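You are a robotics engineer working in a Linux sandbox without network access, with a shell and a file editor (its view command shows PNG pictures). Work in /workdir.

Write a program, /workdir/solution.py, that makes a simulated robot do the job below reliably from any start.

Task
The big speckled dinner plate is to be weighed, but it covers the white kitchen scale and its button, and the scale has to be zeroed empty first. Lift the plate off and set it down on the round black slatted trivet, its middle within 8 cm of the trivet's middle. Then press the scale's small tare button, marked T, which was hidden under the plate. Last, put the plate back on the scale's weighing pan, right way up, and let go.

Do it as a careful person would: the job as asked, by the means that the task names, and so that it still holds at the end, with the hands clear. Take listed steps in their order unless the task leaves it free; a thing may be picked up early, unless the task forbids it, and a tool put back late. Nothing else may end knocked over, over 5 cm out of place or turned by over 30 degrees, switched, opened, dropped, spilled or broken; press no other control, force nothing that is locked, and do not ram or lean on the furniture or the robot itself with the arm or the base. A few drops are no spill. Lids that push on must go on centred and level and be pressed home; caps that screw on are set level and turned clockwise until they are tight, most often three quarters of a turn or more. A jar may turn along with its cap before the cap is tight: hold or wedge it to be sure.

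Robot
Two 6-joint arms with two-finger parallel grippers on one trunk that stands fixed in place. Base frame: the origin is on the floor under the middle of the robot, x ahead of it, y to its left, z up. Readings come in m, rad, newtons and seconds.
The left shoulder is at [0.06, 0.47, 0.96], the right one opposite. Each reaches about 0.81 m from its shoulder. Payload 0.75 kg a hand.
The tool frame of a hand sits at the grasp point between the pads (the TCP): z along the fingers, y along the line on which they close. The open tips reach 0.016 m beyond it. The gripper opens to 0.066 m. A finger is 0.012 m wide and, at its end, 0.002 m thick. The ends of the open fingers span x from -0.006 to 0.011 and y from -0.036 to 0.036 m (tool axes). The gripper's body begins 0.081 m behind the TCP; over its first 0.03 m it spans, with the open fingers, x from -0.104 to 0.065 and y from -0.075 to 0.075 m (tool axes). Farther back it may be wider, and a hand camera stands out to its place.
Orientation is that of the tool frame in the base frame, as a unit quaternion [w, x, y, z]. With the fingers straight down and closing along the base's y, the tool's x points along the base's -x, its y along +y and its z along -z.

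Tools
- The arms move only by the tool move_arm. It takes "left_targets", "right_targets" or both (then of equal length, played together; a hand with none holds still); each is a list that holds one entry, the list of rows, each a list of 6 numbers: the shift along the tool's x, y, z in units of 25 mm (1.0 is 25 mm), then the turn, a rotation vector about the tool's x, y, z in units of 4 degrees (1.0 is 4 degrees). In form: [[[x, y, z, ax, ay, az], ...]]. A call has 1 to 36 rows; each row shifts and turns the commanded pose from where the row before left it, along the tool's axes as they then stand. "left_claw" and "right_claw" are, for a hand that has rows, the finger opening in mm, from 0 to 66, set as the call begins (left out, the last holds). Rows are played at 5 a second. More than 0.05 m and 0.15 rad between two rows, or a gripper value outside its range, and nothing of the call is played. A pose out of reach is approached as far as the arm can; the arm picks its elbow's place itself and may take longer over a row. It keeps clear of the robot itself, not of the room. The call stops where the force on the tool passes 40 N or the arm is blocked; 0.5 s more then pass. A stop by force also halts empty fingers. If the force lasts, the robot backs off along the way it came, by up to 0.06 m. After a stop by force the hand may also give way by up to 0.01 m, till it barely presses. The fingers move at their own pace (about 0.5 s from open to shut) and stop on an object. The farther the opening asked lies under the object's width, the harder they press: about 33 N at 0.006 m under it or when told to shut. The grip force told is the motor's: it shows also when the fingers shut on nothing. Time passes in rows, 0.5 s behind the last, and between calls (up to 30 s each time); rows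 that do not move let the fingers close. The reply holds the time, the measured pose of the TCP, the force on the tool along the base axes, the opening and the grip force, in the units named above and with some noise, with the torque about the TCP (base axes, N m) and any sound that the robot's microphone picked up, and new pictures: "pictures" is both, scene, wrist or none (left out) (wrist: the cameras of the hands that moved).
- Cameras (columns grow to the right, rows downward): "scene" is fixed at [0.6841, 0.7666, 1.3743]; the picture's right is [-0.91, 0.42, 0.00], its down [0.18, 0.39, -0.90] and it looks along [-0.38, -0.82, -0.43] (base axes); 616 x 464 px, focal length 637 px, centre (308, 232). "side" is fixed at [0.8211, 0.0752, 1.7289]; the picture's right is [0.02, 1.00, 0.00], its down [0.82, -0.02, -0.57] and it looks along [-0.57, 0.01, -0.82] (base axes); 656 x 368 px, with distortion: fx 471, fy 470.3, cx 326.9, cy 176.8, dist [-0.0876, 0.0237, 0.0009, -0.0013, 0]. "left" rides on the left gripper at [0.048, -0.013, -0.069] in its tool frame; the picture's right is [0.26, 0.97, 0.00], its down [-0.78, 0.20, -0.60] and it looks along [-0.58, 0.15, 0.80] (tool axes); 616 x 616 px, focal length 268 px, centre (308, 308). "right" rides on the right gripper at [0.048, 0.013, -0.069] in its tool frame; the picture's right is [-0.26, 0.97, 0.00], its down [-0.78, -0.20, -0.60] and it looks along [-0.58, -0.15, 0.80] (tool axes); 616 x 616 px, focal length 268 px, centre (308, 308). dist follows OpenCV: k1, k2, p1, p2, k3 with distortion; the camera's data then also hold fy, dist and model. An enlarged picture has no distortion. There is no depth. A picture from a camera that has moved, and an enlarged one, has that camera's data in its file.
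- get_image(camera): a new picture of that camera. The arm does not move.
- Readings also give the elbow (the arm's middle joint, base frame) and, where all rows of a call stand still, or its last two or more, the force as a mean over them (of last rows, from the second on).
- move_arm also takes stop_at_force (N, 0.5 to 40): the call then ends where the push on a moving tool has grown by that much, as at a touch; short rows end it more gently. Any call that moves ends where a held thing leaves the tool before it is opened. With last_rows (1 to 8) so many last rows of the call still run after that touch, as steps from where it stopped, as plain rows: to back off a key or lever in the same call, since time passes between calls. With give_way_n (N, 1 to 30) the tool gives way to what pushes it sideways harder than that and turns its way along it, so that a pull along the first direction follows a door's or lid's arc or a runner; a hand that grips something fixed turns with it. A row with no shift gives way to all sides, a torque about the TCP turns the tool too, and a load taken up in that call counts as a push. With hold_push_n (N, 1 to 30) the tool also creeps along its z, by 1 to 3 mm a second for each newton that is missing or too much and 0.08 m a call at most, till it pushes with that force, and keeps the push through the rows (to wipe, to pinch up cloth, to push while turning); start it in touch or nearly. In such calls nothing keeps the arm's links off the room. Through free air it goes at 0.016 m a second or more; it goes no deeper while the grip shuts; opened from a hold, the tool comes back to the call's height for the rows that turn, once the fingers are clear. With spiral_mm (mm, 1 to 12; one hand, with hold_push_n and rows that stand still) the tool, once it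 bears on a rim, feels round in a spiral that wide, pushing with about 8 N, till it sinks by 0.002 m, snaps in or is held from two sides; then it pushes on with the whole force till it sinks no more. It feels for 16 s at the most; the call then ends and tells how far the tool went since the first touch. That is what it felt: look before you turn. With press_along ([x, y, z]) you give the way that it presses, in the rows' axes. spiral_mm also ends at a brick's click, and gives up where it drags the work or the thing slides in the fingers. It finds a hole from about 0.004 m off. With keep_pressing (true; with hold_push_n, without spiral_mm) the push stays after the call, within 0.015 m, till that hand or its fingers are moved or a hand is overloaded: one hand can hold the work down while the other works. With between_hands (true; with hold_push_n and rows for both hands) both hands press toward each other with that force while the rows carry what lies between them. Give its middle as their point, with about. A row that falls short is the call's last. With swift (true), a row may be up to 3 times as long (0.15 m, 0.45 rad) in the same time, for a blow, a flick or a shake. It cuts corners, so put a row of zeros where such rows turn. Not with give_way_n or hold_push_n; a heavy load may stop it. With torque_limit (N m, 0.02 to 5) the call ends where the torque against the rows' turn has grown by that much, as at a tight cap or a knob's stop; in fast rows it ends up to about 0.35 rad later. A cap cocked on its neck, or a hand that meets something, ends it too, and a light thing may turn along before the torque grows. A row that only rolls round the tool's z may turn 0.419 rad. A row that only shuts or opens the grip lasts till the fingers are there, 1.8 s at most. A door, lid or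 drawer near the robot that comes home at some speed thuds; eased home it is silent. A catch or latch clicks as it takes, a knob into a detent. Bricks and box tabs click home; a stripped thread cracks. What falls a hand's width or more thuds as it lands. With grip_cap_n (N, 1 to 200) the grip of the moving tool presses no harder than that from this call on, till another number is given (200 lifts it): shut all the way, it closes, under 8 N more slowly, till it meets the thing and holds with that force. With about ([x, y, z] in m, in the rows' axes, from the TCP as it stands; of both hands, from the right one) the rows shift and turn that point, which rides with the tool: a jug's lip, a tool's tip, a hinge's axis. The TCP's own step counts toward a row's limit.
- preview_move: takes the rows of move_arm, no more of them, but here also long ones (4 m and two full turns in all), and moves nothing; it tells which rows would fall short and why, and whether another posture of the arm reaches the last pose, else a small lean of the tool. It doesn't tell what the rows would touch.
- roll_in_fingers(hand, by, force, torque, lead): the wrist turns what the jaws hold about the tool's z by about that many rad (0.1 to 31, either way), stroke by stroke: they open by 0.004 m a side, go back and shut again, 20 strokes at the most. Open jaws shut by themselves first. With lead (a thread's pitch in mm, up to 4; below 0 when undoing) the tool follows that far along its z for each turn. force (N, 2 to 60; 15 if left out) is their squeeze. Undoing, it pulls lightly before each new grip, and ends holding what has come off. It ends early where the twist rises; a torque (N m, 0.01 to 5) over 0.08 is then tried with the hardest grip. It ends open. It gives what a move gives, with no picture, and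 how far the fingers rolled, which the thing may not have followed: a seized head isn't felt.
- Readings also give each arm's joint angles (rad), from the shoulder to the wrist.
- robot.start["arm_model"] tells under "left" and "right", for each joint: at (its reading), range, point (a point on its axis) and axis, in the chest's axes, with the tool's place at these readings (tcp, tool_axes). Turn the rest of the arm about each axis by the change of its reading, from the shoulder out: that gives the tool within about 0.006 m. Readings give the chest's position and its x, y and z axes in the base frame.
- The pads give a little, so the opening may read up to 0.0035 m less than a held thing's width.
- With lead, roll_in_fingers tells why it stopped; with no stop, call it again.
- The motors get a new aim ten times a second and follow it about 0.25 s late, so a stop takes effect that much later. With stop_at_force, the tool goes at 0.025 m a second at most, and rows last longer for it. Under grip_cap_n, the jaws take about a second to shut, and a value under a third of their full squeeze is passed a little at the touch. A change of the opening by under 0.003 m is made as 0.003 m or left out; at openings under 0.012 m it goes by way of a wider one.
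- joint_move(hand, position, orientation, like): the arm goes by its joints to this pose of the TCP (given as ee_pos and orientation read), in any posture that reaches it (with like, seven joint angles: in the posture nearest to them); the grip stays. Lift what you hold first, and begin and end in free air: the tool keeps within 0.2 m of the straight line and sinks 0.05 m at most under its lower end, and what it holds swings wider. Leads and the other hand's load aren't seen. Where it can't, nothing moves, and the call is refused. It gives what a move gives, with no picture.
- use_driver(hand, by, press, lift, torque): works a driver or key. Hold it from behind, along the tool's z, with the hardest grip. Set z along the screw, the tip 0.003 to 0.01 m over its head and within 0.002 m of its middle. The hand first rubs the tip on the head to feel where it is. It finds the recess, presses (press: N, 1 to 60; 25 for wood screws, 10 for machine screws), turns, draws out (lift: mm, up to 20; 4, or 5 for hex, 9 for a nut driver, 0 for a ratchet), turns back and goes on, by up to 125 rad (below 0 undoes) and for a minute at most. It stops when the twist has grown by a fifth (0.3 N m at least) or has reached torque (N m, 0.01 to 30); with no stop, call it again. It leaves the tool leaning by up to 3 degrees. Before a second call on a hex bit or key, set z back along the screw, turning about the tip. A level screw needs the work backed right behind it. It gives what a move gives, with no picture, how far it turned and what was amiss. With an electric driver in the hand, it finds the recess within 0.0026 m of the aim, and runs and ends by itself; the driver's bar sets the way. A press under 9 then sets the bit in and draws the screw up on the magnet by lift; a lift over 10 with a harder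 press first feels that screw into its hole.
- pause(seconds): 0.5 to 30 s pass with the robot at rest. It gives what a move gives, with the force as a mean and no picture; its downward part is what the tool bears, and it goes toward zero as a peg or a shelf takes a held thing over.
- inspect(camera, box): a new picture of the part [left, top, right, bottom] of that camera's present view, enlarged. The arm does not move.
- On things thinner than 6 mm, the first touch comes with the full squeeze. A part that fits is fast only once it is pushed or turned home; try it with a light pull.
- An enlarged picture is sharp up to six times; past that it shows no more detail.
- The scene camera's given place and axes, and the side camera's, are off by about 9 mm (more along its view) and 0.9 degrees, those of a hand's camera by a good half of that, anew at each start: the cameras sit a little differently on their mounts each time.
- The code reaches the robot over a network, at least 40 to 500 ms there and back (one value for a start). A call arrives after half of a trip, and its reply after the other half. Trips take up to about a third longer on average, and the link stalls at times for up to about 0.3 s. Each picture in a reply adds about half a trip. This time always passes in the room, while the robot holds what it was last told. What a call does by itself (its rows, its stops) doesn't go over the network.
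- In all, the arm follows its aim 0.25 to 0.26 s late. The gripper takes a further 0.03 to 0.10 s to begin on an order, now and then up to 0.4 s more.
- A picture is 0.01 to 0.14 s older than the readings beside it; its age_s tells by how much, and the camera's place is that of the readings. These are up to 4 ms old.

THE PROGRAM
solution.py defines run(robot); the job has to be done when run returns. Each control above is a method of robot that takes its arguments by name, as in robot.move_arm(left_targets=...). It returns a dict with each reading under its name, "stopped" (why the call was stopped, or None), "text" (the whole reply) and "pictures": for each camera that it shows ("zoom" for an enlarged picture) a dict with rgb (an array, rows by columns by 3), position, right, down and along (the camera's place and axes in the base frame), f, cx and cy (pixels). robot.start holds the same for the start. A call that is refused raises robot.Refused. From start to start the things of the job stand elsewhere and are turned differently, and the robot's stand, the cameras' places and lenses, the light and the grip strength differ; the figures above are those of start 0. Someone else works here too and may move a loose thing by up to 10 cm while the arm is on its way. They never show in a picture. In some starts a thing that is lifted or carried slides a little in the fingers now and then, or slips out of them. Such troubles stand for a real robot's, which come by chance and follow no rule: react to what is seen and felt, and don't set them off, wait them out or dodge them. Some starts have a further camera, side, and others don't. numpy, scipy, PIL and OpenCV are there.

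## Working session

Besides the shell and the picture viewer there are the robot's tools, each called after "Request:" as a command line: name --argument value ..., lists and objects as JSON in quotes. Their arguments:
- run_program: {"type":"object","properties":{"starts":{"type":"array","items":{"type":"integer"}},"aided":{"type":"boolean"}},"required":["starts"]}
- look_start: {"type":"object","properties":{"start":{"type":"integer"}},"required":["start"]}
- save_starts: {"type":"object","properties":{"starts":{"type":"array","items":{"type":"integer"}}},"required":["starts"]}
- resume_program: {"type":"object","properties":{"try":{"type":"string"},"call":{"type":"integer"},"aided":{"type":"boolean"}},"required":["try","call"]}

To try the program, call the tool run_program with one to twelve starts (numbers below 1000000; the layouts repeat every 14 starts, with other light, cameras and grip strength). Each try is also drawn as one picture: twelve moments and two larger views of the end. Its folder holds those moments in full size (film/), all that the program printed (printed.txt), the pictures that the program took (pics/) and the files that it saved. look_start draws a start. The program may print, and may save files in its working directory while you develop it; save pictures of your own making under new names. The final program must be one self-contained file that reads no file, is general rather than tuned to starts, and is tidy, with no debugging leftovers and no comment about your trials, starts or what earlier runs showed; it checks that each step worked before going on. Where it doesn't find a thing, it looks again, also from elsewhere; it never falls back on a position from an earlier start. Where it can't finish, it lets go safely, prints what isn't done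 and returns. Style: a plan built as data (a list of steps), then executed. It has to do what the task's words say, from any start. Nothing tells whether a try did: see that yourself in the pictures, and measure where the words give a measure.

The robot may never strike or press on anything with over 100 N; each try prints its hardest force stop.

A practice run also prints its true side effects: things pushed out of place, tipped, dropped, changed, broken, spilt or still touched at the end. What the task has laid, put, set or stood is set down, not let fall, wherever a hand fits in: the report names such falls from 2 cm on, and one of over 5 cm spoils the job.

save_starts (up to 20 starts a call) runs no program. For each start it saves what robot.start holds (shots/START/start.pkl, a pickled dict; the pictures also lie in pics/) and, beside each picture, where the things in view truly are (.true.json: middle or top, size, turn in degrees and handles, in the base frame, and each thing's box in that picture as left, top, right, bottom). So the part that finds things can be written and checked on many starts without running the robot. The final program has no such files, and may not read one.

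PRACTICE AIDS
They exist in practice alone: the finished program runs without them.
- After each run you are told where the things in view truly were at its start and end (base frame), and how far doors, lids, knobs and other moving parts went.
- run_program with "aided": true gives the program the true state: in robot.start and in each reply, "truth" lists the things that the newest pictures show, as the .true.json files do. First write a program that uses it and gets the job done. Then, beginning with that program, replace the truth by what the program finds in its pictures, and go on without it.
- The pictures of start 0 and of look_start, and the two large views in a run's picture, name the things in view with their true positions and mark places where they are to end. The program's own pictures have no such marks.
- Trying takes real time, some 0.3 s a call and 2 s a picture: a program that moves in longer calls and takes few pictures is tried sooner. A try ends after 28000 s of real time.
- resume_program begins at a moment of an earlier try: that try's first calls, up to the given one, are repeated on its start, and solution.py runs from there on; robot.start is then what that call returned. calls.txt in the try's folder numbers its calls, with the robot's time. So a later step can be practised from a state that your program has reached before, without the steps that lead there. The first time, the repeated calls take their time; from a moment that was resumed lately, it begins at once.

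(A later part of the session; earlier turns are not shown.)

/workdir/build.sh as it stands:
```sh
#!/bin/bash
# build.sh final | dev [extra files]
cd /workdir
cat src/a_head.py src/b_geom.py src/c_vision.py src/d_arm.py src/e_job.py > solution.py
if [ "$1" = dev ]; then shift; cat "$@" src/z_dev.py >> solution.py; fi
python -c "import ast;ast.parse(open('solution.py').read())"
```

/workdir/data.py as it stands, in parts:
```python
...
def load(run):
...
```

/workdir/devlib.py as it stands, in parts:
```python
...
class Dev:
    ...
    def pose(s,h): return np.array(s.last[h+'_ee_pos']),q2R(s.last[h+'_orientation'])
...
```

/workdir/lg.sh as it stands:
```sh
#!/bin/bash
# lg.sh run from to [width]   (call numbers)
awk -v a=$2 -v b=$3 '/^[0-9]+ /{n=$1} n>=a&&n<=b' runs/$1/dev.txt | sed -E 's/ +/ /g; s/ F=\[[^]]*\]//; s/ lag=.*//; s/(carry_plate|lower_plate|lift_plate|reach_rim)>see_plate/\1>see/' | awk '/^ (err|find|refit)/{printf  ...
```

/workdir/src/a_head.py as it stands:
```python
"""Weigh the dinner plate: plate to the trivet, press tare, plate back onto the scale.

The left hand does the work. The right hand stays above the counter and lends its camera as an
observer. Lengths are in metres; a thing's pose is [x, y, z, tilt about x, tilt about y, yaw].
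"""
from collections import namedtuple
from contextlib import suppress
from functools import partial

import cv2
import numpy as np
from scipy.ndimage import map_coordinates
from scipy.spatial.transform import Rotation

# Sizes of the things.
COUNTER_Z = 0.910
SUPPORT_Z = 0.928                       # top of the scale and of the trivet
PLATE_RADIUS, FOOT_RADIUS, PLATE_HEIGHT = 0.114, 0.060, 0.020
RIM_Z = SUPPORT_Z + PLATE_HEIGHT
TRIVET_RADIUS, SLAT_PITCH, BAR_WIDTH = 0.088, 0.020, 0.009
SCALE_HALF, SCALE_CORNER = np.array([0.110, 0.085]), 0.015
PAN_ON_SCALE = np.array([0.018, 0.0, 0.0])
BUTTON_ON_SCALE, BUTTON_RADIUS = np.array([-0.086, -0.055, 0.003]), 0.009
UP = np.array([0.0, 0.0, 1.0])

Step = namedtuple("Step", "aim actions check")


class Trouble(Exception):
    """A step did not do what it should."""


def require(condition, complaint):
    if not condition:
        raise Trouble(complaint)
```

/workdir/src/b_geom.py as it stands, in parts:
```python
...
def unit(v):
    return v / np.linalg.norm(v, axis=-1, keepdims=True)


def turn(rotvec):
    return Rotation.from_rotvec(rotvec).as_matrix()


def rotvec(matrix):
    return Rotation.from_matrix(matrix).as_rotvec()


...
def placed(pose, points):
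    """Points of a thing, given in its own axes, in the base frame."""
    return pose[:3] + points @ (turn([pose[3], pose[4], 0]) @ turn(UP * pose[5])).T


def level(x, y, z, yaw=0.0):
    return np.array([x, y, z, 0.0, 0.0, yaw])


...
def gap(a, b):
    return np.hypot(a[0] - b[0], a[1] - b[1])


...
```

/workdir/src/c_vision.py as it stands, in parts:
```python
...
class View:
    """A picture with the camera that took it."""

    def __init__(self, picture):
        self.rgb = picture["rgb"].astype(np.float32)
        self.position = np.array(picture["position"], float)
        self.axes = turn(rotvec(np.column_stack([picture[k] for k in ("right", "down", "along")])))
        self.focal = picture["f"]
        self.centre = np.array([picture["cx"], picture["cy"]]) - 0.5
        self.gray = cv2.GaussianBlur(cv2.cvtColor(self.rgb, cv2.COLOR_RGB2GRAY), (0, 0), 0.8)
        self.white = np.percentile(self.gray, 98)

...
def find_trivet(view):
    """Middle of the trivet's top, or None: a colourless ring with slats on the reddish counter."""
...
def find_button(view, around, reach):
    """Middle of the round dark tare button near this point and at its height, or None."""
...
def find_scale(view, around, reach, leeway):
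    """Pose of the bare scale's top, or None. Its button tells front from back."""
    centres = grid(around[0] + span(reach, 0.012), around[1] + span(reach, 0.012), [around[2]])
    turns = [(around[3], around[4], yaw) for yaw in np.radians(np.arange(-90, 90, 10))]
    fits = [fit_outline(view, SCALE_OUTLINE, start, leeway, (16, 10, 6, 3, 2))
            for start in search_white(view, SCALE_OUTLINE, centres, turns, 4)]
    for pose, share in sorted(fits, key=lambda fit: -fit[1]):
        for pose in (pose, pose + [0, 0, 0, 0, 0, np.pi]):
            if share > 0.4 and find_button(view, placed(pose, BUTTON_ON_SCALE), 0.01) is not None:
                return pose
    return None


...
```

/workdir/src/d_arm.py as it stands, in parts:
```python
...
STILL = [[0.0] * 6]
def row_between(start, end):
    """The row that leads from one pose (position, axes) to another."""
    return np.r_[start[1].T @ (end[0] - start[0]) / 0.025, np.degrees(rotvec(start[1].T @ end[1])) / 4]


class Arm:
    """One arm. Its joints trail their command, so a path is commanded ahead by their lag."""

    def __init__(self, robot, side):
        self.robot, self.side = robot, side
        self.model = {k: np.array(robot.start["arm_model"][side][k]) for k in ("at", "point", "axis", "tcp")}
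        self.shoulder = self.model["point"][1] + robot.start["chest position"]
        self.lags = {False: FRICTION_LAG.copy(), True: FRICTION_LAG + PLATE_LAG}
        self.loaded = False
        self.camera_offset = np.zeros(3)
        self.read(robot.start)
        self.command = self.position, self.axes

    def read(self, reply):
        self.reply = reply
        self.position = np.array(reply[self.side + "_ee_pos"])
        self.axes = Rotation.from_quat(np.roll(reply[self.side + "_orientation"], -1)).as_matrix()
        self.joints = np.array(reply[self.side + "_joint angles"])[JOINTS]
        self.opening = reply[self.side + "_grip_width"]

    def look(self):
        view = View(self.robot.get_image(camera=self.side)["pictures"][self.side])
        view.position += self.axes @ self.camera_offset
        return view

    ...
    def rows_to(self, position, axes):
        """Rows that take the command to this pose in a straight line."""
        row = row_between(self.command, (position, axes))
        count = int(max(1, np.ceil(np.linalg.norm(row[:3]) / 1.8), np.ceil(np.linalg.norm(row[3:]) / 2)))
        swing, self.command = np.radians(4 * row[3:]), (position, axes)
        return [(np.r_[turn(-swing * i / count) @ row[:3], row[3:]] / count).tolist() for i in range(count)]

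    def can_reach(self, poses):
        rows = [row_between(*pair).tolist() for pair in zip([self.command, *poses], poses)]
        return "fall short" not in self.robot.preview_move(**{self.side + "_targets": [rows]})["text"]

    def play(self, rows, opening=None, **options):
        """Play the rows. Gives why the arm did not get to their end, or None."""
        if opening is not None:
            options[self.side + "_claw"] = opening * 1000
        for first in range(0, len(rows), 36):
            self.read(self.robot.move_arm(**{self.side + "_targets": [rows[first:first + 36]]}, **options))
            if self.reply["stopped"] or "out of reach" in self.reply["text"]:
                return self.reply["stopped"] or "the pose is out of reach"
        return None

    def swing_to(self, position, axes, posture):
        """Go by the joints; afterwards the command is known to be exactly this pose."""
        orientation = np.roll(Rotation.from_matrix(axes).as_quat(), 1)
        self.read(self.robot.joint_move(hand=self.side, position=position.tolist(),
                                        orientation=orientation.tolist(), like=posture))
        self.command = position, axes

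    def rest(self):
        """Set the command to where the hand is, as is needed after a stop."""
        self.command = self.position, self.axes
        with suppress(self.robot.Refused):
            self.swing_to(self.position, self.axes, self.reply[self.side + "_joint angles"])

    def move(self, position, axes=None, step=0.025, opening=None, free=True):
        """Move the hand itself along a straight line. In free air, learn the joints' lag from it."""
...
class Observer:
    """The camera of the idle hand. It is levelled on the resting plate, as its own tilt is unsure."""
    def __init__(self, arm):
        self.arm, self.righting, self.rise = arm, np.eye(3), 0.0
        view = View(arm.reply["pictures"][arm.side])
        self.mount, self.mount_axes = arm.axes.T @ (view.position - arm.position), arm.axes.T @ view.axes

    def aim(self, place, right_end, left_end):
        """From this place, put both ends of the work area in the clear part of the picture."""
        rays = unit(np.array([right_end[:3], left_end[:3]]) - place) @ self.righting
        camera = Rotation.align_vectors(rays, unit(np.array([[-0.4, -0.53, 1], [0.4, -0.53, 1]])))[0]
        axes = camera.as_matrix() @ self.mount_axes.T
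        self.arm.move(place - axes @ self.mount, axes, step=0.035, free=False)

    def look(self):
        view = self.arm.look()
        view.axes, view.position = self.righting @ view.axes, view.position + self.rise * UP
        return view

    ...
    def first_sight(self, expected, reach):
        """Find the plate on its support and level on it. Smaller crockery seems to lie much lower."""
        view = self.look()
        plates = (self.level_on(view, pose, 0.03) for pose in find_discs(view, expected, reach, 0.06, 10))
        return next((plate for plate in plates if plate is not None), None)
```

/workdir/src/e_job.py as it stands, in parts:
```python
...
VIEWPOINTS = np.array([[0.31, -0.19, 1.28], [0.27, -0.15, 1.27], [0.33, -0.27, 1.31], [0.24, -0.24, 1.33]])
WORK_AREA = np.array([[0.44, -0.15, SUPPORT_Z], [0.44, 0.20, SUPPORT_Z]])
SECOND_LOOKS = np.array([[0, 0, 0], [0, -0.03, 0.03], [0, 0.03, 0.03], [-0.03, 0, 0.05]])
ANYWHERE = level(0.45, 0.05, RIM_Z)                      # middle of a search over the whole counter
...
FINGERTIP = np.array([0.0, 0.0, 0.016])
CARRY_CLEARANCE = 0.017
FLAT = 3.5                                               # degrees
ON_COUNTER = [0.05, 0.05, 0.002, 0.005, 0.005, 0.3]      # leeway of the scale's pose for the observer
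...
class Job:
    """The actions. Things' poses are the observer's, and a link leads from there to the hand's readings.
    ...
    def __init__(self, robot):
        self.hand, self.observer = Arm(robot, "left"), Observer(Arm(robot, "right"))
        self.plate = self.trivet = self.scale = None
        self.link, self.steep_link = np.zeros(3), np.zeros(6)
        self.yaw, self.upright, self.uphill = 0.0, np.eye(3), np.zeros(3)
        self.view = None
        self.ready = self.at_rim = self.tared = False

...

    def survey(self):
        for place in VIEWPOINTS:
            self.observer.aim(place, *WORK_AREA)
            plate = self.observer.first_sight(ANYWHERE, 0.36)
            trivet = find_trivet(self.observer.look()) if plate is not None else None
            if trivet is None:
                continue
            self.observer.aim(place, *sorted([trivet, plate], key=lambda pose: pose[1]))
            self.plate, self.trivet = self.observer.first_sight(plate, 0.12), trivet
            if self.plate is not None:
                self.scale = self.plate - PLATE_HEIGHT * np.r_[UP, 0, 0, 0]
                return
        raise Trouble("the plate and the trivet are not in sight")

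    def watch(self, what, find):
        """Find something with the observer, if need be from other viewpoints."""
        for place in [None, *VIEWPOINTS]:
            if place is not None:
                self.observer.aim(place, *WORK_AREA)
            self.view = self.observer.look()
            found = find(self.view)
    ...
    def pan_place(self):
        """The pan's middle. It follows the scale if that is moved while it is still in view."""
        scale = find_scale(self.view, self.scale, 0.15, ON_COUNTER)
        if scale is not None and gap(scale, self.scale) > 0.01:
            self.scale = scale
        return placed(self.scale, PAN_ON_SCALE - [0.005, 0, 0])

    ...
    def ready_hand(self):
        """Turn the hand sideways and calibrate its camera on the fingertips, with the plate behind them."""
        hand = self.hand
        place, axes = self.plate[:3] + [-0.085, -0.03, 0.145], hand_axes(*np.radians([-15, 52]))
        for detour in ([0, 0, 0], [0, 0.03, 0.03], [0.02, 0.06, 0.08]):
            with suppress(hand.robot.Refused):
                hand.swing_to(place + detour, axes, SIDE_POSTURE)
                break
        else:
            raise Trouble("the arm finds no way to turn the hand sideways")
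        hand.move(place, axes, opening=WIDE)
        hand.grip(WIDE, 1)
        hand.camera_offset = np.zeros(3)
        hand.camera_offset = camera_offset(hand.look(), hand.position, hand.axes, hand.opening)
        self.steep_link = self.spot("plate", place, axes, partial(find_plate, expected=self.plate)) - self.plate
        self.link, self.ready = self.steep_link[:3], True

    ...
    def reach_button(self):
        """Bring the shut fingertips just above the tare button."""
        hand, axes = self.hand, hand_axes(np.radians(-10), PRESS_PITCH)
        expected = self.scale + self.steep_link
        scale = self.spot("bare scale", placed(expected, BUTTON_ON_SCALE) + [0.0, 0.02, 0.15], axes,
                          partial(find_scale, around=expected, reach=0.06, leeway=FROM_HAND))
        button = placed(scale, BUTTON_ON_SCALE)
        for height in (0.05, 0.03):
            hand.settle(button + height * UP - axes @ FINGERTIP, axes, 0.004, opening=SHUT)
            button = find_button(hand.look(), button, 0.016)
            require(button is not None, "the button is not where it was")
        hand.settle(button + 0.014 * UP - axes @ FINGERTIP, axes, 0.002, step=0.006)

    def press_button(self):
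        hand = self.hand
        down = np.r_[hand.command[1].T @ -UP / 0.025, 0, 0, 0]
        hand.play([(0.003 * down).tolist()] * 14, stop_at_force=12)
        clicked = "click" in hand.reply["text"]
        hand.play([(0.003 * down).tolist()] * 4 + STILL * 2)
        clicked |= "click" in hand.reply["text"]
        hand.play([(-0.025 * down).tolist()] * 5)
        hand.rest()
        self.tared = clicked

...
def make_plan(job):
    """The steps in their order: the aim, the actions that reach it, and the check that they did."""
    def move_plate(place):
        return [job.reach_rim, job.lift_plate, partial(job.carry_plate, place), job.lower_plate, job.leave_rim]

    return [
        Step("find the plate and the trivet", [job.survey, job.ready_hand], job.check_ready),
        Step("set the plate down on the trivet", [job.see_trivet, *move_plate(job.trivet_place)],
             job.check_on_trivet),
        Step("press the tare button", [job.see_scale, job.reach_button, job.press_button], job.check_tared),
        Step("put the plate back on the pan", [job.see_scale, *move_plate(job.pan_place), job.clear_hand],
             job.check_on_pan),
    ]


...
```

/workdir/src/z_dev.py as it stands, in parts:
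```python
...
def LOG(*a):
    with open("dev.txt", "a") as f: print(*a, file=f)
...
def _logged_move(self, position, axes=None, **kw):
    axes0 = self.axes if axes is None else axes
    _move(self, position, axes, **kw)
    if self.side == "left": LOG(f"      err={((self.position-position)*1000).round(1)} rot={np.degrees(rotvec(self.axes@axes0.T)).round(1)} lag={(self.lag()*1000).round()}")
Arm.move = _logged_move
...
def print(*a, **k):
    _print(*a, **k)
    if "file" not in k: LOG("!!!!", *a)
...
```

```bash
cd /workdir && python - <<'EOF'
import pickle,glob,numpy as np
np.set_printoptions(precision=3,suppress=True,linewidth=200)
fs=sorted(glob.glob('shots/*/start.pkl'),key=lambda f:int(f.split('/')[1]))
print(len(fs))
s=pickle.load(open(fs[0],'rb'))
print(s.keys())
for side in('left','right'):
    m=s['arm_model'][side]
    for k in m: print(side,k,np.array(m[k]).tolist())
for f in fs[:20]:
    s=pickle.load(open(f,'rb'))
    print(f, s['left_ee_pos'], s['right_ee_pos'], s['left_orientation'], s['right_orientation'], list(s['pictures']))
print({k:(v if k!='rgb' else v.shape) for k,v in s['pictures']['right'].items()})
EOF
```

```text
20
dict_keys(['stopped', 'text', 'clock', 'left_ee_pos', 'left_orientation', 'left_ft_force', 'left_ft_torque', 'left_grip_width', 'left_grip_force', 'left_joint angles', 'left_elbow', 'right_ee_pos', 'right_orientation', 'right_ft_force', 'right_ft_torque', 'right_grip_width', 'right_grip_force', 'right_joint angles', 'right_elbow', 'chest position', 'chest axes', 'pictures', 'arm_model'])
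left at [0.51592, 0.02426, 0.0, 1.40045, 0.00087, 1.72718, 0.51487]
left range [[-3.05433, 3.05433], [-1.81514, 1.22173], [0.0, 0.0], [0.03491, 3.10669], [-3.05433, 3.05433], [-1.8326, 2.19911], [-3.05433, 3.05433]]
left point [[0.06, 0.47, -0.048], [0.06, 0.47, 0.0], [0.06, 0.47, 0.0], [0.1181, 0.437, 0.2985], [0.2902, 0.3394, 0.3276], [0.3763, 0.2906, 0.3421], [0.3753, 0.2911, 0.2374]]
left axis [[0.0, 0.0, -1.0], [0.4933, 0.8699, 0.0], [0.0, 0.0, 0.0], [0.4933, 0.8699, 0.0], [-0.8606, 0.488, -0.1456], [0.4934, 0.8698, -0.0009], [0.0094, -0.0043, 0.9999]]
left slides [False, False, False, False, False, False, False]
left tcp [0.3745, 0.2915, 0.1424]
left tool_axes [[-1.0, 0.0003, 0.0086], [0.0003, 1.0, 0.0043], [-0.0086, 0.0043, -1.0]]
right at [1.08612, 0.61785, 0.0, 0.50789, -0.00017, 2.03191, 1.08472]
right range [[-3.05433, 3.05433], [-1.81514, 1.22173], [0.0, 0.0], [0.03491, 3.10669], [-3.05433, 3.05433], [-1.8326, 2.19911], [-3.05433, 3.05433]]
right point [[0.06, -0.47, -0.0481], [0.06, -0.47, 0.0], [0.06, -0.47, 0.0], [0.1636, -0.2733, 0.2101], [0.2477, -0.1136, 0.2962], [0.2897, -0.0337, 0.3392], [0.289, -0.0352, 0.2345]]
right axis [[0.0, 0.0, 1.0], [-0.8848, 0.4659, 0.0], [0.0, 0.0, 0.0], [-0.8848, 0.4659, 0.0], [0.4205, 0.7986, 0.4306], [-0.8848, 0.4659, -0.0001], [-0.0073, -0.0141, -0.9999]]
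right slides [False, False, False, False, False, False, False]
right tcp [0.2883, -0.0365, 0.1395]
right tool_axes [[-1.0, -0.0005, 0.0065], [-0.0006, 0.9999, -0.0141], [-0.0065, -0.0141, -0.9999]]
shots/0/start.pkl [0.3744, 0.2917, 1.1023] [0.2884, -0.0367, 1.0996] [-0.004, 0.0, 1.0, 0.002] [-0.004, 0.0, 1.0, -0.007] ['scene', 'right', 'left', 'side']
shots/1/start.pkl [0.3021, 0.2901, 1.1328] [0.286, -0.0489, 1.1003] [-0.003, 0.001, 1.0, 0.003] [-0.003, -0.001, 1.0, -0.006] ['scene', 'right', 'left', 'side']
shots/2/start.pkl [0.346, 0.4159, 1.1032] [0.3005, -0.4703, 1.1585] [-0.003, 0.0, 1.0, 0.001] [-0.003, 0.002, 1.0, -0.001] ['scene', 'right', 'left', 'side']
shots/3/start.pkl [0.2592, 0.1312, 1.1248] [0.2779, -0.0836, 1.1004] [-0.003, 0.0, 1.0, 0.005] [-0.004, -0.001, 1.0, -0.006] ['scene', 'right', 'left', 'side']
shots/4/start.pkl [0.305, 0.2872, 1.1398] [0.3002, -0.4703, 1.1583] [-0.003, 0.0, 1.0, 0.003] [-0.003, -0.001, 1.0, 0.0] ['scene', 'right', 'left', 'side']
shots/5/start.pkl [0.3337, 0.2531, 1.102] [0.3005, -0.4698, 1.1581] [-0.004, 0.0, 1.0, 0.003] [-0.003, 0.002, 1.0, 0.001] ['scene', 'right', 'left', 'side']
shots/6/start.pkl [0.272, 0.1004, 1.1011] [0.2614, -0.1267, 1.1014] [-0.003, 0.001, 1.0, 0.006] [-0.003, 0.0, 1.0, -0.005] ['scene', 'right', 'left', 'side']
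shots/7/start.pkl [0.2945, 0.1973, 1.1023] [0.3006, -0.4701, 1.1581] [-0.003, 0.0, 1.0, 0.004] [-0.004, -0.002, 1.0, -0.001] ['scene', 'right', 'left', 'side']
shots/8/start.pkl [0.2853, 0.2102, 1.1363] [0.3005, -0.4701, 1.1584] [-0.004, 0.001, 1.0, 0.004] [-0.003, 0.001, 1.0, -0.001] ['scene', 'right', 'left', 'side']
shots/9/start.pkl [0.3318, 0.3135, 1.1268] [0.3002, -0.4702, 1.1583] [-0.004, 0.0, 1.0, 0.003] [-0.003, 0.002, 1.0, -0.001] ['scene', 'right', 'left', 'side']
shots/10/start.pkl [0.336, 0.2493, 1.1022] [0.3009, -0.4705, 1.158] [-0.004, 0.0, 1.0, 0.003] [-0.003, 0.0, 1.0, -0.001] ['scene', 'right', 'left', 'side']
shots/11/start.pkl [0.3498, 0.3632, 1.1022] [0.2891, -0.0275, 1.1005] [-0.004, 0.0, 1.0, 0.002] [-0.003, -0.001, 1.0, -0.006] ['scene', 'right', 'left', 'side']
shots/12/start.pkl [0.3313, 0.2564, 1.1021] [0.2867, -0.047, 1.1001] [-0.004, 0.0, 1.0, 0.003] [-0.003, -0.001, 1.0, -0.006] ['scene', 'right', 'left', 'side']
shots/13/start.pkl [0.3697, 0.3053, 1.1022] [0.2856, -0.0533, 1.1006] [-0.004, 0.001, 1.0, 0.003] [-0.003, 0.0, 1.0, -0.006] ['scene', 'right', 'left', 'side']
shots/14/start.pkl [0.3158, 0.2747, 1.1257] [0.2892, -0.0297, 1.0996] [-0.004, 0.0, 1.0, 0.003] [-0.003, 0.0, 1.0, -0.007] ['scene', 'right', 'left', 'side']
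shots/15/start.pkl [0.333, 0.2539, 1.1021] [0.2844, -0.0575, 1.1008] [-0.004, 0.001, 1.0, 0.004] [-0.003, -0.001, 1.0, -0.005] ['scene', 'right', 'left', 'side']
shots/16/start.pkl [0.3803, 0.3155, 1.1024] [0.3003, -0.4702, 1.1584] [-0.004, 0.0, 1.0, 0.003] [-0.004, 0.002, 1.0, -0.001] ['scene', 'right', 'left', 'side']
shots/17/start.pkl [0.2808, 0.2166, 1.1397] [0.2773, -0.0858, 1.1004] [-0.003, 0.0, 1.0, 0.004] [-0.003, 0.0, 1.0, -0.006] ['scene', 'right', 'left', 'side']
shots/18/start.pkl [0.3672, 0.4651, 1.1028] [0.3002, -0.4702, 1.1581] [-0.004, 0.0, 1.0, 0.001] [-0.004, -0.001, 1.0, 0.0] ['scene', 'right', 'left', 'side']
shots/19/start.pkl [0.2811, 0.2163, 1.1406] [0.3004, -0.47, 1.1578] [-0.003, 0.0, 1.0, 0.003] [-0.004, 0.002, 1.0, 0.0] ['scene', 'right', 'left', 'side']
{'position': array([ 0.254, -0.458,  1.228]), 'right': array([ 0.26 ,  0.966, -0.002]), 'down': array([ 0.78 , -0.209,  0.591]), 'along': array([ 0.57 , -0.155, -0.807]), 'f': 267.8, 'cx': 308.0, 'cy': 308.0, 'age_s': 0.021, 'rgb': (616, 616, 3)}
```

```bash
cd /workdir && python - <<'EOF'
import pickle,numpy as np
m=pickle.load(open('runs/015_start4/map.pkl','rb'))
xs=sorted({k[0] for k in m}); ys=sorted({k[1] for k in m}); yaws=sorted({k[2] for k in m},reverse=True)
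print(yaws)
for y in ys[::-1]:
    print(f'{y:6.2f}', '   '.join(''.join('.' if 'fall short' in m[x,y,w] or 'REF' in m[x,y,w] else 'o' for w in yaws)+f' {np.hypot(x-.06,y-.47):.2f}' for x in xs))
print(xs)
EOF
python - <<'EOF'
import json,glob
for i in range(14):
    t=json.load(open(glob.glob(f'/workdir/shots/{i}/**/*scene.true.json',recursive=True)[0]))
    t=t if isinstance(t,list) else t.get('things',t)
    import pickle
    s=pickle.load(open(f'/workdir/shots/{i}/start.pkl','rb'))
    print(i,[(x['name'],x.get('centre')) for x in t if x['name'] in('kitchen scale','trivet') and 'centre' in x], s['left_ee_pos'][:2], s['right_ee_pos'][:2])
EOF
./lg.sh 025_start5004 1 40 170
```

```text
[20, 5, -10, -25, -40, -55]
  0.36 ...... 0.26   ...... 0.30   o..... 0.34   ooo... 0.38   ooo... 0.45   oooo.. 0.53
  0.28 ...... 0.31   ...... 0.34   oo.... 0.37   oooo.. 0.41   ooo... 0.48   ooo.o. 0.56
  0.19 ...... 0.37   .o..o. 0.40   oooo.. 0.43   ooooo. 0.46   ooooo. 0.52   ooooo. 0.59
  0.10 .o.... 0.44   .ooooo 0.46   .ooooo 0.49   oooooo 0.51   oooo.o 0.57   oooooo 0.64
  0.02 .ooooo 0.51   .ooooo 0.53   .oooo. 0.55   .oooo. 0.58   .ooooo 0.63   .ooo.. 0.69
 -0.07 ..oooo 0.59   ..oooo 0.60   .ooooo 0.62   .oooo. 0.64   .oooo. 0.69   ..ooo. 0.75
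 -0.15 ..oooo 0.66   ..oooo 0.68   ..oooo 0.70   ..oooo 0.72   ...oo. 0.76   ...oo. 0.81
 -0.23 ....oo 0.74   ....oo 0.76   ....oo 0.77   ....oo 0.79   ....o. 0.83   ...... 0.88
 -0.32 .....o 0.83   .....o 0.84   .....o 0.85   ...... 0.87   ...... 0.90   ...... 0.95
[0.3, 0.34, 0.38, 0.42, 0.5, 0.58]
0 [('kitchen scale', [0.471, 0.255, 0.919]), ('trivet', [0.446, -0.076, 0.919])] [0.3744, 0.2917] [0.2884, -0.0367]
1 [('trivet', [0.394, -0.056, 0.919]), ('kitchen scale', [0.471, 0.205, 0.919])] [0.3021, 0.2901] [0.286, -0.0489]
2 [('kitchen scale', [0.471, 0.255, 0.919])] [0.346, 0.4159] [0.3005, -0.4703]
3 [('trivet', [0.481, -0.085, 0.919]), ('kitchen scale', [0.521, 0.155, 0.919])] [0.2592, 0.1312] [0.2779, -0.0836]
4 [('kitchen scale', [0.421, 0.255, 0.919]), ('trivet', [0.356, 0.033, 0.919])] [0.305, 0.2872] [0.3002, -0.4703]
5 [('kitchen scale', [0.421, 0.205, 0.919]), ('trivet', [0.39, 0.004, 0.919])] [0.3337, 0.2531] [0.3005, -0.4698]
6 [('trivet', [0.395, -0.168, 0.919]), ('kitchen scale', [0.421, 0.055, 0.919])] [0.272, 0.1004] [0.2614, -0.1267]
7 [('kitchen scale', [0.471, 0.205, 0.919]), ('trivet', [0.438, -0.067, 0.919])] [0.2945, 0.1973] [0.3006, -0.4701]
8 [('kitchen scale', [0.471, 0.205, 0.919]), ('trivet', [0.456, -0.066, 0.919])] [0.2853, 0.2102] [0.3005, -0.4701]
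9 [('kitchen scale', [0.421, 0.205, 0.919]), ('trivet', [0.377, -0.042, 0.919])] [0.3318, 0.3135] [0.3002, -0.4702]
10 [('kitchen scale', [0.421, 0.205, 0.919]), ('trivet', [0.343, -0.052, 0.919])] [0.336, 0.2493] [0.3009, -0.4705]
11 [('trivet', [0.424, -0.015, 0.919]), ('kitchen scale', [0.471, 0.205, 0.919])] [0.3498, 0.3632] [0.2891, -0.0275]
12 [('kitchen scale', [0.521, 0.205, 0.919]), ('trivet', [0.48, -0.214, 0.919])] [0.3313, 0.2564] [0.2867, -0.047]
13 [('kitchen scale', [0.471, 0.205, 0.919]), ('trivet', [0.429, -0.111, 0.919])] [0.3697, 0.3053] [0.2856, -0.0533]

1 t=2.1 survey r [0.3668, -0.1634, 1.2386] w=0.066 gf=0.1 plate=([0.399, 0.055, 0.939], 0, -90.0) scale=([0.421, 0.055, 0.919], 0, -90.0) trivet=([0.395, -0.168, 0.919], 
2 survey PIC right find_discs -> [0.699 0.1792 0.8925] [-0.5 -3.7 0. ]
3 survey PIC right find_trivet -> [ 0.4025 -0.16 0.928 ] [0. 0. 0.]
4 t=5.0 survey r [0.3657, -0.1709, 1.2332] w=0.066 gf=0.2 
5 survey PIC right find_discs -> [0.3964 0.0604 0.9477] [-0. 0.3 0. ]
6 t=10.1 ready_hand l [0.3154, 0.0275, 1.0675] w=0.066 gf=0.0 
7 t=11.4 ready_hand l [0.3128, 0.0309, 1.0919] w=0.066 gf=0.0  err=[-0.7 0.5 -1.1] rot=[ 0.3 0.3 -0.1]
8 t=12.4 ready_hand l [0.3126, 0.0306, 1.0924] w=0.066 gf=0.2 
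9 ready_hand PIC left
 camera_offset -> [-0.0056 0.0004 -0.0058]
10 t=15.7 ready_hand>spot l [0.3127, 0.0295, 1.095] w=0.066 gf=0.1  err=[-0.8 -0.9 2. ] rot=[-0.4 -0. -0.2]
11 ready_hand>spot PIC left find_discs -> [0.392 0.0654 0.9488] [ 1. 0.5 -0. ]
12 see_trivet PIC right find_trivet -> [ 0.4025 -0.16 0.928 ] [0. 0. 0.]
13 reach_rim>see PIC right find_discs -> [0.3986 0.0605 0.9476] [ 0.2 0.1 -0. ]
14 reach_rim>heading_for PREVIEW every row is in reach
15 t=19.9 reach_rim>spot l [0.2111, 0.1277, 1.0582] w=0.066 gf=0.1  err=[-2.5 -2.9 -0.2] rot=[-0.1 0.2 0. ]
16 reach_rim>spot PIC left find_discs -> [0.3984 0.067 0.9514] [ 0.2 -0.2 -0. ]
17 t=22.1 reach_rim l [0.2326, 0.1261, 0.9946] w=0.0239 gf=0.1  err=[-0.6 -0.8 -0.2] rot=[ 0.2 0.1 -0.1]
18 t=23.6 reach_rim l [0.2511, 0.1235, 0.9778] w=0.0239 gf=0.0  err=[1.5 2.5 0.6] rot=[ 0.1 -0. -0.1]
19 reach_rim PIC left refit_rim -> [0.3985 0.0651 0.9532] [ 0. -0.4 0. ]
20 t=25.8 reach_rim l [0.2692, 0.1129, 0.9685] w=0.0239 gf=0.0  err=[ 0.6 0.6 -1.1] rot=[-0. -0.2 0. ]
21 reach_rim PIC left refit_rim -> [0.3981 0.0641 0.9535] [-0.1 -0.5 0. ]
22 reach_rim>see PIC right find_discs -> [0.3986 0.0606 0.9477] [ 0.3 -0. -0. ]
23 t=28.3 reach_rim l [0.2758, 0.109, 0.9667] w=0.0239 gf=0.1  err=[0.6 0.2 0.2] rot=[-0.1 -0.1 0.1]
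24 t=29.7 reach_rim l [0.2882, 0.1035, 0.9591] w=0.0239 gf=0.1  err=[-0.7 -0.3 -1. ] rot=[-0. -0.2 0. ]
25 t=31.3 reach_rim l [0.3063, 0.097, 0.9524] w=0.0239 gf=0.0  err=[ 0.1 -0.6 0.4] rot=[-0. -0.2 0. ]
26 t=33.1 lift_plate l [0.3073, 0.0955, 0.9543] w=0.0043 gf=32.9 plate=([0.4, 0.054, 0.94], 1, -90.0)
27 t=35.1 lift_plate l [0.3078, 0.0947, 0.9961] w=0.0023 gf=32.5 plate=([0.401, 0.053, 0.974], 7, -90.0) err=[ 0.5 -0.8 -0.4] rot=[-0.3 0.3 -0.2]
28 lift_plate>see PIC right find_discs -> [0.4016 0.0585 0.9829] [ 1.9 6.2 -0. ] find_trivet -> [ 0.4025 -0.16 0.928 ] [0. 0. 0.]
29 carry_plate>heading_for PREVIEW every row is in reach
30 t=38.0 carry_plate>steer l [0.2769, 0.0297, 0.9835] w=0.0023 gf=33.0 plate=([0.365, -0.022, 0.961], 7, -97.0) err=[-2.3 -0. -1.4] rot=[ 0.2 -0.1 -0.5]
31 carry_plate>see PIC right plate=([0.365, -0.023, 0.961], 7, -97.0) find_discs -> [ 0.368 -0.0182 0.9711] [ 3.5 6.1 -0. ] find_trivet -> [ 0.4025 -0.16 0.928 ] [0. 0. 0
32 carry_plate>heading_for PREVIEW every row is in reach
33 t=41.2 carry_plate>steer l [0.2834, -0.0346, 0.9827] w=0.0023 gf=33.3 plate=([0.365, -0.096, 0.96], 7, -103.0) err=[ 0.4 0.7 -1.9] rot=[0.1 0.3 0.1]
34 carry_plate>see PIC right find_discs -> [ 0.3701 -0.0908 0.9702] [ 3.1 5.5 -0. ] find_trivet -> None
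35 carry_plate>heading_for PREVIEW every row is in reach
36 t=44.2 carry_plate>steer l [0.289, -0.1023, 0.9851] w=0.0023 gf=33.1 plate=([0.363, -0.172, 0.963], 6, -110.0) err=[0.4 0.3 1.1] rot=[-0.2 -0.2 -0. ]
37 carry_plate>see PIC right plate=([0.363, -0.173, 0.963], 6, -110.0) find_discs -> [ 0.3708 -0.1672 0.9735] [ 4.4 4.3 -0. ] find_trivet -> None
38 carry_plate>heading_for PREVIEW every row is in reach
39 t=46.5 carry_plate>steer l [0.3093, -0.103, 0.9835] w=0.0023 gf=32.9 plate=([0.384, -0.173, 0.961], 7, -110.0) err=[0.5 0.1 0.6] rot=[-0.3 0.1 0.2]
40 carry_plate>see PIC right find_discs -> [ 0.3913 -0.1669 0.9712] [ 4.2 4.7 -0. ] find_trivet -> None
```

```bash
cd /workdir && rm -rf src_bak2 && cp -r src src_bak2 && python - <<'EOF'
def edit(p, *pairs):
    s=open(p).read()
    for old,new in pairs:
        assert s.count(old)==1,(p,old,s.count(old))
        s=s.replace(old,new)
    open(p,'w').write(s)

edit('src/a_head.py',
('''The left hand does the work. The right hand stays above the counter and lends its camera as an
observer. Lengths are in metres; a thing's pose is [x, y, z, tilt about x, tilt about y, yaw].
''','''The left hand does the work. The right hand stays above the counter and lends its camera as an
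observer. Where the things stand too far right for that, the hands swap roles, and the program sees
and moves in the world's mirror image. Lengths are in metres; a thing's pose is
[x, y, z, tilt about x, tilt about y, yaw].
'''),
('''UP = np.array([0.0, 0.0, 1.0])
''','''
UP = np.array([0.0, 0.0, 1.0])
PLAIN, MIRRORED = np.eye(3), np.diag([1.0, -1.0, 1.0])
'''))

edit('src/c_vision.py',
('''    def __init__(self, picture):
        self.rgb = picture["rgb"].astype(np.float32)
        self.position = np.array(picture["position"], float)
        self.axes = turn(rotvec(np.column_stack([picture[k] for k in ("right", "down", "along")])))
        self.focal = picture["f"]
        self.centre = np.array([picture["cx"], picture["cy"]]) - 0.5
''','''    def __init__(self, picture, mirror):
        self.mirror, flip = mirror, int(mirror[1, 1])
        self.rgb = picture["rgb"][:, ::flip].astype(np.float32)
        self.position, right, down, along = (mirror @ picture[k] for k in ("position", "right", "down", "along"))
        self.axes = turn(rotvec(np.column_stack([flip * right, down, along])))
        self.focal = picture["f"]
        self.centre = np.array([flip * picture["cx"] % self.rgb.shape[1], picture["cy"]]) - 0.5
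'''),
('''find_button(view, placed(pose, BUTTON_ON_SCALE), 0.01)''','''find_button(view, placed(pose, view.mirror @ BUTTON_ON_SCALE), 0.01)'''))

edit('src/d_arm.py',
('''    def __init__(self, robot, side):
        self.robot, self.side = robot, side
        self.model = {k: np.array(robot.start["arm_model"][side][k]) for k in ("at", "point", "axis", "tcp")}
        self.shoulder = self.model["point"][1] + robot.start["chest position"]
''','''    def __init__(self, robot, side, mirror, reply):
        self.robot, self.side, self.mirror = robot, side, mirror
        spin, model = mirror * np.linalg.det(mirror), robot.start["arm_model"][side]
        self.row_signs = np.r_[mirror.diagonal(), spin.diagonal()]
        self.model = {"at": model["at"], "point": model["point"] @ mirror, "axis": model["axis"] @ spin,
                      "tcp": model["tcp"] @ mirror}
        self.shoulder = self.model["point"][1] + robot.start["chest position"] @ mirror
'''),
('''        self.read(robot.start)
''','''        self.read(reply)
'''),
('''        self.position = np.array(reply[self.side + "_ee_pos"])
        self.axes = Rotation.from_quat(np.roll(reply[self.side + "_orientation"], -1)).as_matrix()
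''','''        self.position = self.mirror @ reply[self.side + "_ee_pos"]
        axes = Rotation.from_quat(np.roll(reply[self.side + "_orientation"], -1)).as_matrix()
        self.axes = self.mirror @ axes @ self.mirror
'''),
('''["pictures"][self.side])
        view.position +=''','''["pictures"][self.side], self.mirror)
        view.position +='''),
('''        return [(np.r_[turn(-swing * i / count) @ row[:3], row[3:]] / count).tolist() for i in range(count)]

    def can_reach(self, poses):
        rows = [row_between(*pair).tolist() for pair in zip([self.command, *poses], poses)]
        return "fall short" not in self.robot.preview_move(**{self.side + "_targets": [rows]})["text"]
''','''        return [np.r_[turn(-swing * i / count) @ row[:3], row[3:]] / count for i in range(count)]

    def targets(self, rows):
        return {self.side + "_targets": [(rows * self.row_signs).tolist()]}

    def can_reach(self, poses):
        rows = [row_between(*pair) for pair in zip([self.command, *poses], poses)]
        return "fall short" not in self.robot.preview_move(**self.targets(rows))["text"]
'''),
('''self.robot.move_arm(**{self.side + "_targets": [rows[first:first + 36]]}, **options)''','''self.robot.move_arm(**self.targets(rows[first:first + 36]), **options)'''),
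('''        orientation = np.roll(Rotation.from_matrix(axes).as_quat(), 1)
        self.read(self.robot.joint_move(hand=self.side, position=position.tolist(),
''','''        orientation = np.roll(Rotation.from_matrix(self.mirror @ axes @ self.mirror).as_quat(), 1)
        self.read(self.robot.joint_move(hand=self.side, position=(self.mirror @ position).tolist(),
'''),
('''        view = View(arm.reply["pictures"][arm.side])
''','''        view = arm.look()
'''),
('''    def aim(self, place, right_end, left_end):
        """From this place, put both ends of the work area in the clear part of the picture."""
        rays = unit(np.array([right_end[:3], left_end[:3]]) - place) @ self.righting
''','''    def aim(self, place, *ends):
        """From this place, put both ends of the work area in the clear part of the picture."""
        rays = unit(np.array(sorted(ends, key=lambda end: end[1]))[:, :3] - place) @ self.righting
'''))

edit('src/e_job.py',
('''WORK_AREA = np.array([[0.44, -0.15, SUPPORT_Z], [0.44, 0.20, SUPPORT_Z]])
''','''SEARCH_AREA = np.array([[0.44, -0.15, SUPPORT_Z], [0.44, 0.20, SUPPORT_Z]])
SEARCH_SHIFTS = np.array([[0, 0, 0], [0, -0.15, 0], [0, 0.12, 0]])
'''),
('''        self.hand, self.observer = Arm(robot, "left"), Observer(Arm(robot, "right"))
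        self.plate = self.trivet = self.scale = None
''','''        self.robot = robot
        self.hand = Arm(robot, "left", PLAIN, robot.start)
        self.observer = Observer(Arm(robot, "right", PLAIN, robot.start))
        self.plate = self.trivet = self.scale = None
'''),
('''    def survey(self):
        for place in VIEWPOINTS:
            self.observer.aim(place, *WORK_AREA)
            plate = self.observer.first_sight(ANYWHERE, 0.36)
            trivet = find_trivet(self.observer.look()) if plate is not None else None
            if trivet is None:
                continue
            self.observer.aim(place, *sorted([trivet, plate], key=lambda pose: pose[1]))
            self.plate, self.trivet = self.observer.first_sight(plate, 0.12), trivet
            if self.plate is not None:
                self.scale = self.plate - PLATE_HEIGHT * np.r_[UP, 0, 0, 0]
                return
        raise Trouble("the plate and the trivet are not in sight")

    def watch(self, what, find):
        """Find something with the observer, if need be from other viewpoints."""
        for place in [None, *VIEWPOINTS]:
            if place is not None:
                self.observer.aim(place, *WORK_AREA)
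''','''    def search(self):
        for place, shift in product(VIEWPOINTS, SEARCH_SHIFTS):
            self.observer.aim(place + shift, *(SEARCH_AREA + shift))
            self.plate = self.observer.first_sight(ANYWHERE + np.r_[shift, 0, 0, 0], 0.36)
            self.trivet = None if self.plate is None else find_trivet(self.observer.look())
            if self.trivet is not None:
                return
        raise Trouble("the plate and the trivet are not in sight")

    def choose_hand(self):
        """Swap the hands' roles where the working arm would have to stretch too far."""
        hand, idle = self.hand, self.observer.arm
        stretch, other = (max(gap(self.plate, arm.shoulder), gap(self.trivet, arm.shoulder)) for arm in (hand, idle))
        if stretch > max(FULL_STRETCH, other + 0.03):
            mirror = MIRRORED @ hand.mirror
            self.hand = Arm(self.robot, idle.side, mirror, idle.reply)
            self.observer = Observer(Arm(self.robot, hand.side, mirror, idle.reply))
            self.plate, self.trivet = (level(*MIRRORED @ pose[:3]) for pose in (self.plate, self.trivet))

    def viewpoints(self):
        """They keep to the right of the scale, out of the working hand's way."""
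        return VIEWPOINTS + [0, min(0, self.scale[1] - 0.05), 0]

    def post_observer(self):
        self.scale = level(*self.plate[:2], SUPPORT_Z)
        for place in self.viewpoints():
            self.observer.aim(place, self.trivet, self.plate)
            plate = self.observer.first_sight(self.plate, 0.12)
            if plate is not None:
                self.plate, self.scale = plate, level(*plate[:2], SUPPORT_Z)
                return
        raise Trouble("the plate is not in sight")

    def watch(self, what, find):
        """Find something with the observer, if need be from other viewpoints."""
        for place in [None, *self.viewpoints()]:
            if place is not None:
                self.observer.aim(place, self.trivet, self.scale)
'''),
('''CARRY_CLEARANCE = 0.017
''','''OVER_SCALE = np.array([-0.086, -0.035, 0.153])           # from here the hand's camera sees all of it
CARRY_CLEARANCE, FULL_STRETCH = 0.017, 0.81
'''),
('''            with suppress(hand.robot.Refused):''','''            with suppress(self.robot.Refused):'''),
('''placed(expected, BUTTON_ON_SCALE) + [0.0, 0.02, 0.15], axes,''','''placed(expected, OVER_SCALE), axes,'''),
('''        button = placed(scale, BUTTON_ON_SCALE)
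''','''        button = placed(scale, hand.mirror @ BUTTON_ON_SCALE)
'''),
('''        hand.play([(0.003 * down).tolist()] * 14, stop_at_force=12)''','''        hand.play([0.003 * down] * 14, stop_at_force=12)'''),
('''        hand.play([(0.003 * down).tolist()] * 4 + STILL * 2)''','''        hand.play([0.003 * down] * 4 + STILL * 2)'''),
('''        hand.play([(-0.025 * down).tolist()] * 5)''','''        hand.play([-0.025 * down] * 5)'''),
('''        Step("find the plate and the trivet", [job.survey, job.ready_hand], job.check_ready),
''','''        Step("find the plate and the trivet", [job.search, job.choose_hand, job.post_observer, job.ready_hand],
             job.check_ready),
'''),
('''        if scale is not None and gap(scale, self.scale) > 0.01:''','''        if scale is not None and gap(scale, self.scale) > 0.015:'''))
edit('src/a_head.py',('''from functools import partial
''','''from functools import partial
from itertools import product
'''))
edit('src/z_dev.py',('''    if self.side == "left": LOG(''','''    if self.shoulder[1] > 0: LOG('''))
EOF
cat > src/x_drag.py <<'EOF'


_job_run = run
DRAG_TO = {6: -0.36, 20: -0.33, 34: -0.30, 48: -0.27, 62: -0.38, 76: -0.35}
def run(robot):
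    def truth(r):
        for t in r.get("truth", []):
            if t["name"] == "trivet" and "centre" in t: return np.array(t["centre"])
    start = robot.start
    a = Arm(robot, "right", PLAIN, start); home = a.position, a.axes
    goal = DRAG_Y[int(abs(start["left_ft_force"][0] * 10 + start["left_ee_pos"][0] * 1e4)) % len(DRAG_Y)]
    t = truth(start)
    if t is None: t = truth(robot.get_image(camera="right"))
    for _ in range(3):
        if t[1] < goal + 0.015: break
        a.move(np.r_[t[0], t[1] - 0.05, 0.98], opening=0.0, step=0.04)
        a.move(np.r_[t[0], t[1] - 0.05, 0.934], step=0.01, free=False)
        a.move(np.r_[t[0], goal - 0.055, 0.934], step=0.015, free=False)
        a.move(a.position + 0.12 * UP, free=False)
        t = truth(robot.get_image(camera="right"))
    print("trivet dragged to", t, "goal", goal)
    a.move(np.array([0.3, -0.47, 1.158]), home[1], opening=0.066, step=0.04)
    robot.start = {**start, **a.reply}
    _job_run(robot)
DRAG_Y = [-0.38, -0.35, -0.32, -0.29]
EOF
cat > src/x_right.py <<'EOF'


def _force_right(self):
    hand, idle = self.hand, self.observer.arm
    if hand.side == "right": return
    self.hand = Arm(self.robot, idle.side, MIRRORED, idle.reply)
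    self.observer = Observer(Arm(self.robot, hand.side, MIRRORED, idle.reply))
    self.plate, self.trivet = (level(*MIRRORED @ pose[:3]) for pose in (self.plate, self.trivet))
Job.choose_hand = _force_right
EOF
./build.sh dev src/x_right.py
```

```text
(no output)
```

Request:
run_program --starts '[6,3]' --aided true

```text
start 6: the program ran to its end; ended at 52 s after 60 calls; force stops 0; side effects: none; picture: runs/026_start6/film.png
truly, at the start (base frame, m): dinner plate middle [0.399, 0.055, 0.939], turned -90.0 degrees; trivet top [0.395, -0.168, 0.928], turned 14.0 degrees; kitchen scale pan top [0.439, 0.055, 0.928], turned -90.0 degrees; trivet middle [0.395, -0.168, 0.919], turned 14.0 degrees; kitchen scale middle [0.421, 0.055, 0.919], turned -90.0 degrees; sauce bowl middle [0.615, -0.115, 0.944], turned -90.0 degrees; serving plate middle [0.63, 0.125, 0.92], turned -90.0 degrees
truly, at the end (base frame, m): dinner plate middle [0.399, 0.055, 0.939], turned -90.0 degrees; trivet top [0.395, -0.168, 0.928], turned 14.0 degrees; kitchen scale pan top [0.439, 0.055, 0.928], turned -90.0 degrees; kitchen scale middle [0.421, 0.055, 0.919], turned -90.0 degrees; trivet middle [0.395, -0.168, 0.919], turned 14.0 degrees; serving plate middle [0.63, 0.125, 0.92], turned -90.0 degrees; sauce bowl middle [0.615, -0.115, 0.944], turned -90.0 degrees; garlic bulb middle [0.6, 0.435, 0.947], turned -70.0 degrees; teaspoon middle [0.64, 0.295, 0.917], turned -10.0 degrees
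While trying to find the plate and the trivet: the right arm stopped: the pose is out of reach
While trying to find the plate and the trivet: the hand is not ready
While trying to find the plate and the trivet: the right arm stopped: the pose is out of reach
While trying to find the plate and the trivet: the hand is not ready
While trying to find the plate and the trivet: the right arm stopped: the pose is out of reach
While trying to find the plate and the trivet: the hand is not ready
While trying to find the plate and the trivet: the right arm stopped: the pose is out of reach
While trying to find the plate and the trivet: the hand is not ready
While trying to find the plate and the trivet: the right arm stopped: the pose is out of reach
While trying to find the plate and the trivet: the hand is not ready
Not done: find the plate and the trivet; set the plate down on the trivet; press the tare button; put the plate back on the pan

start 3: the program ran to its end; ended at 46 s after 52 calls; force stops 0; side effects: none; picture: runs/026_start3/film.png
truly, at the start (base frame, m): dinner plate middle [0.499, 0.155, 0.939], turned -90.0 degrees; trivet top [0.481, -0.085, 0.928], turned -122.0 degrees; kitchen scale pan top [0.539, 0.155, 0.928], turned -90.0 degrees; trivet middle [0.481, -0.085, 0.919], turned -122.0 degrees; kitchen scale middle [0.521, 0.155, 0.919], turned -90.0 degrees
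truly, at the end (base frame, m): dinner plate middle [0.499, 0.155, 0.939], turned -90.0 degrees; trivet top [0.481, -0.085, 0.928], turned -122.0 degrees; kitchen scale pan top [0.539, 0.155, 0.928], turned -90.0 degrees; trivet middle [0.481, -0.085, 0.919], turned -122.0 degrees; kitchen scale middle [0.521, 0.155, 0.919], turned -90.0 degrees
While trying to find the plate and the trivet: the arm finds no way to turn the hand sideways
While trying to find the plate and the trivet: the hand is not ready
While trying to find the plate and the trivet: the arm finds no way to turn the hand sideways
While trying to find the plate and the trivet: the hand is not ready
While trying to find the plate and the trivet: the arm finds no way to turn the hand sideways
While trying to find the plate and the trivet: the hand is not ready
While trying to find the plate and the trivet: the arm finds no way to turn the hand sideways
While trying to find the plate and the trivet: the hand is not ready
While trying to find the plate and the trivet: the arm finds no way to turn the hand sideways
While trying to find the plate and the trivet: the hand is not ready
Not done: find the plate and the trivet; set the plate down on the trivet; press the tare button; put the plate back on the pan
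```

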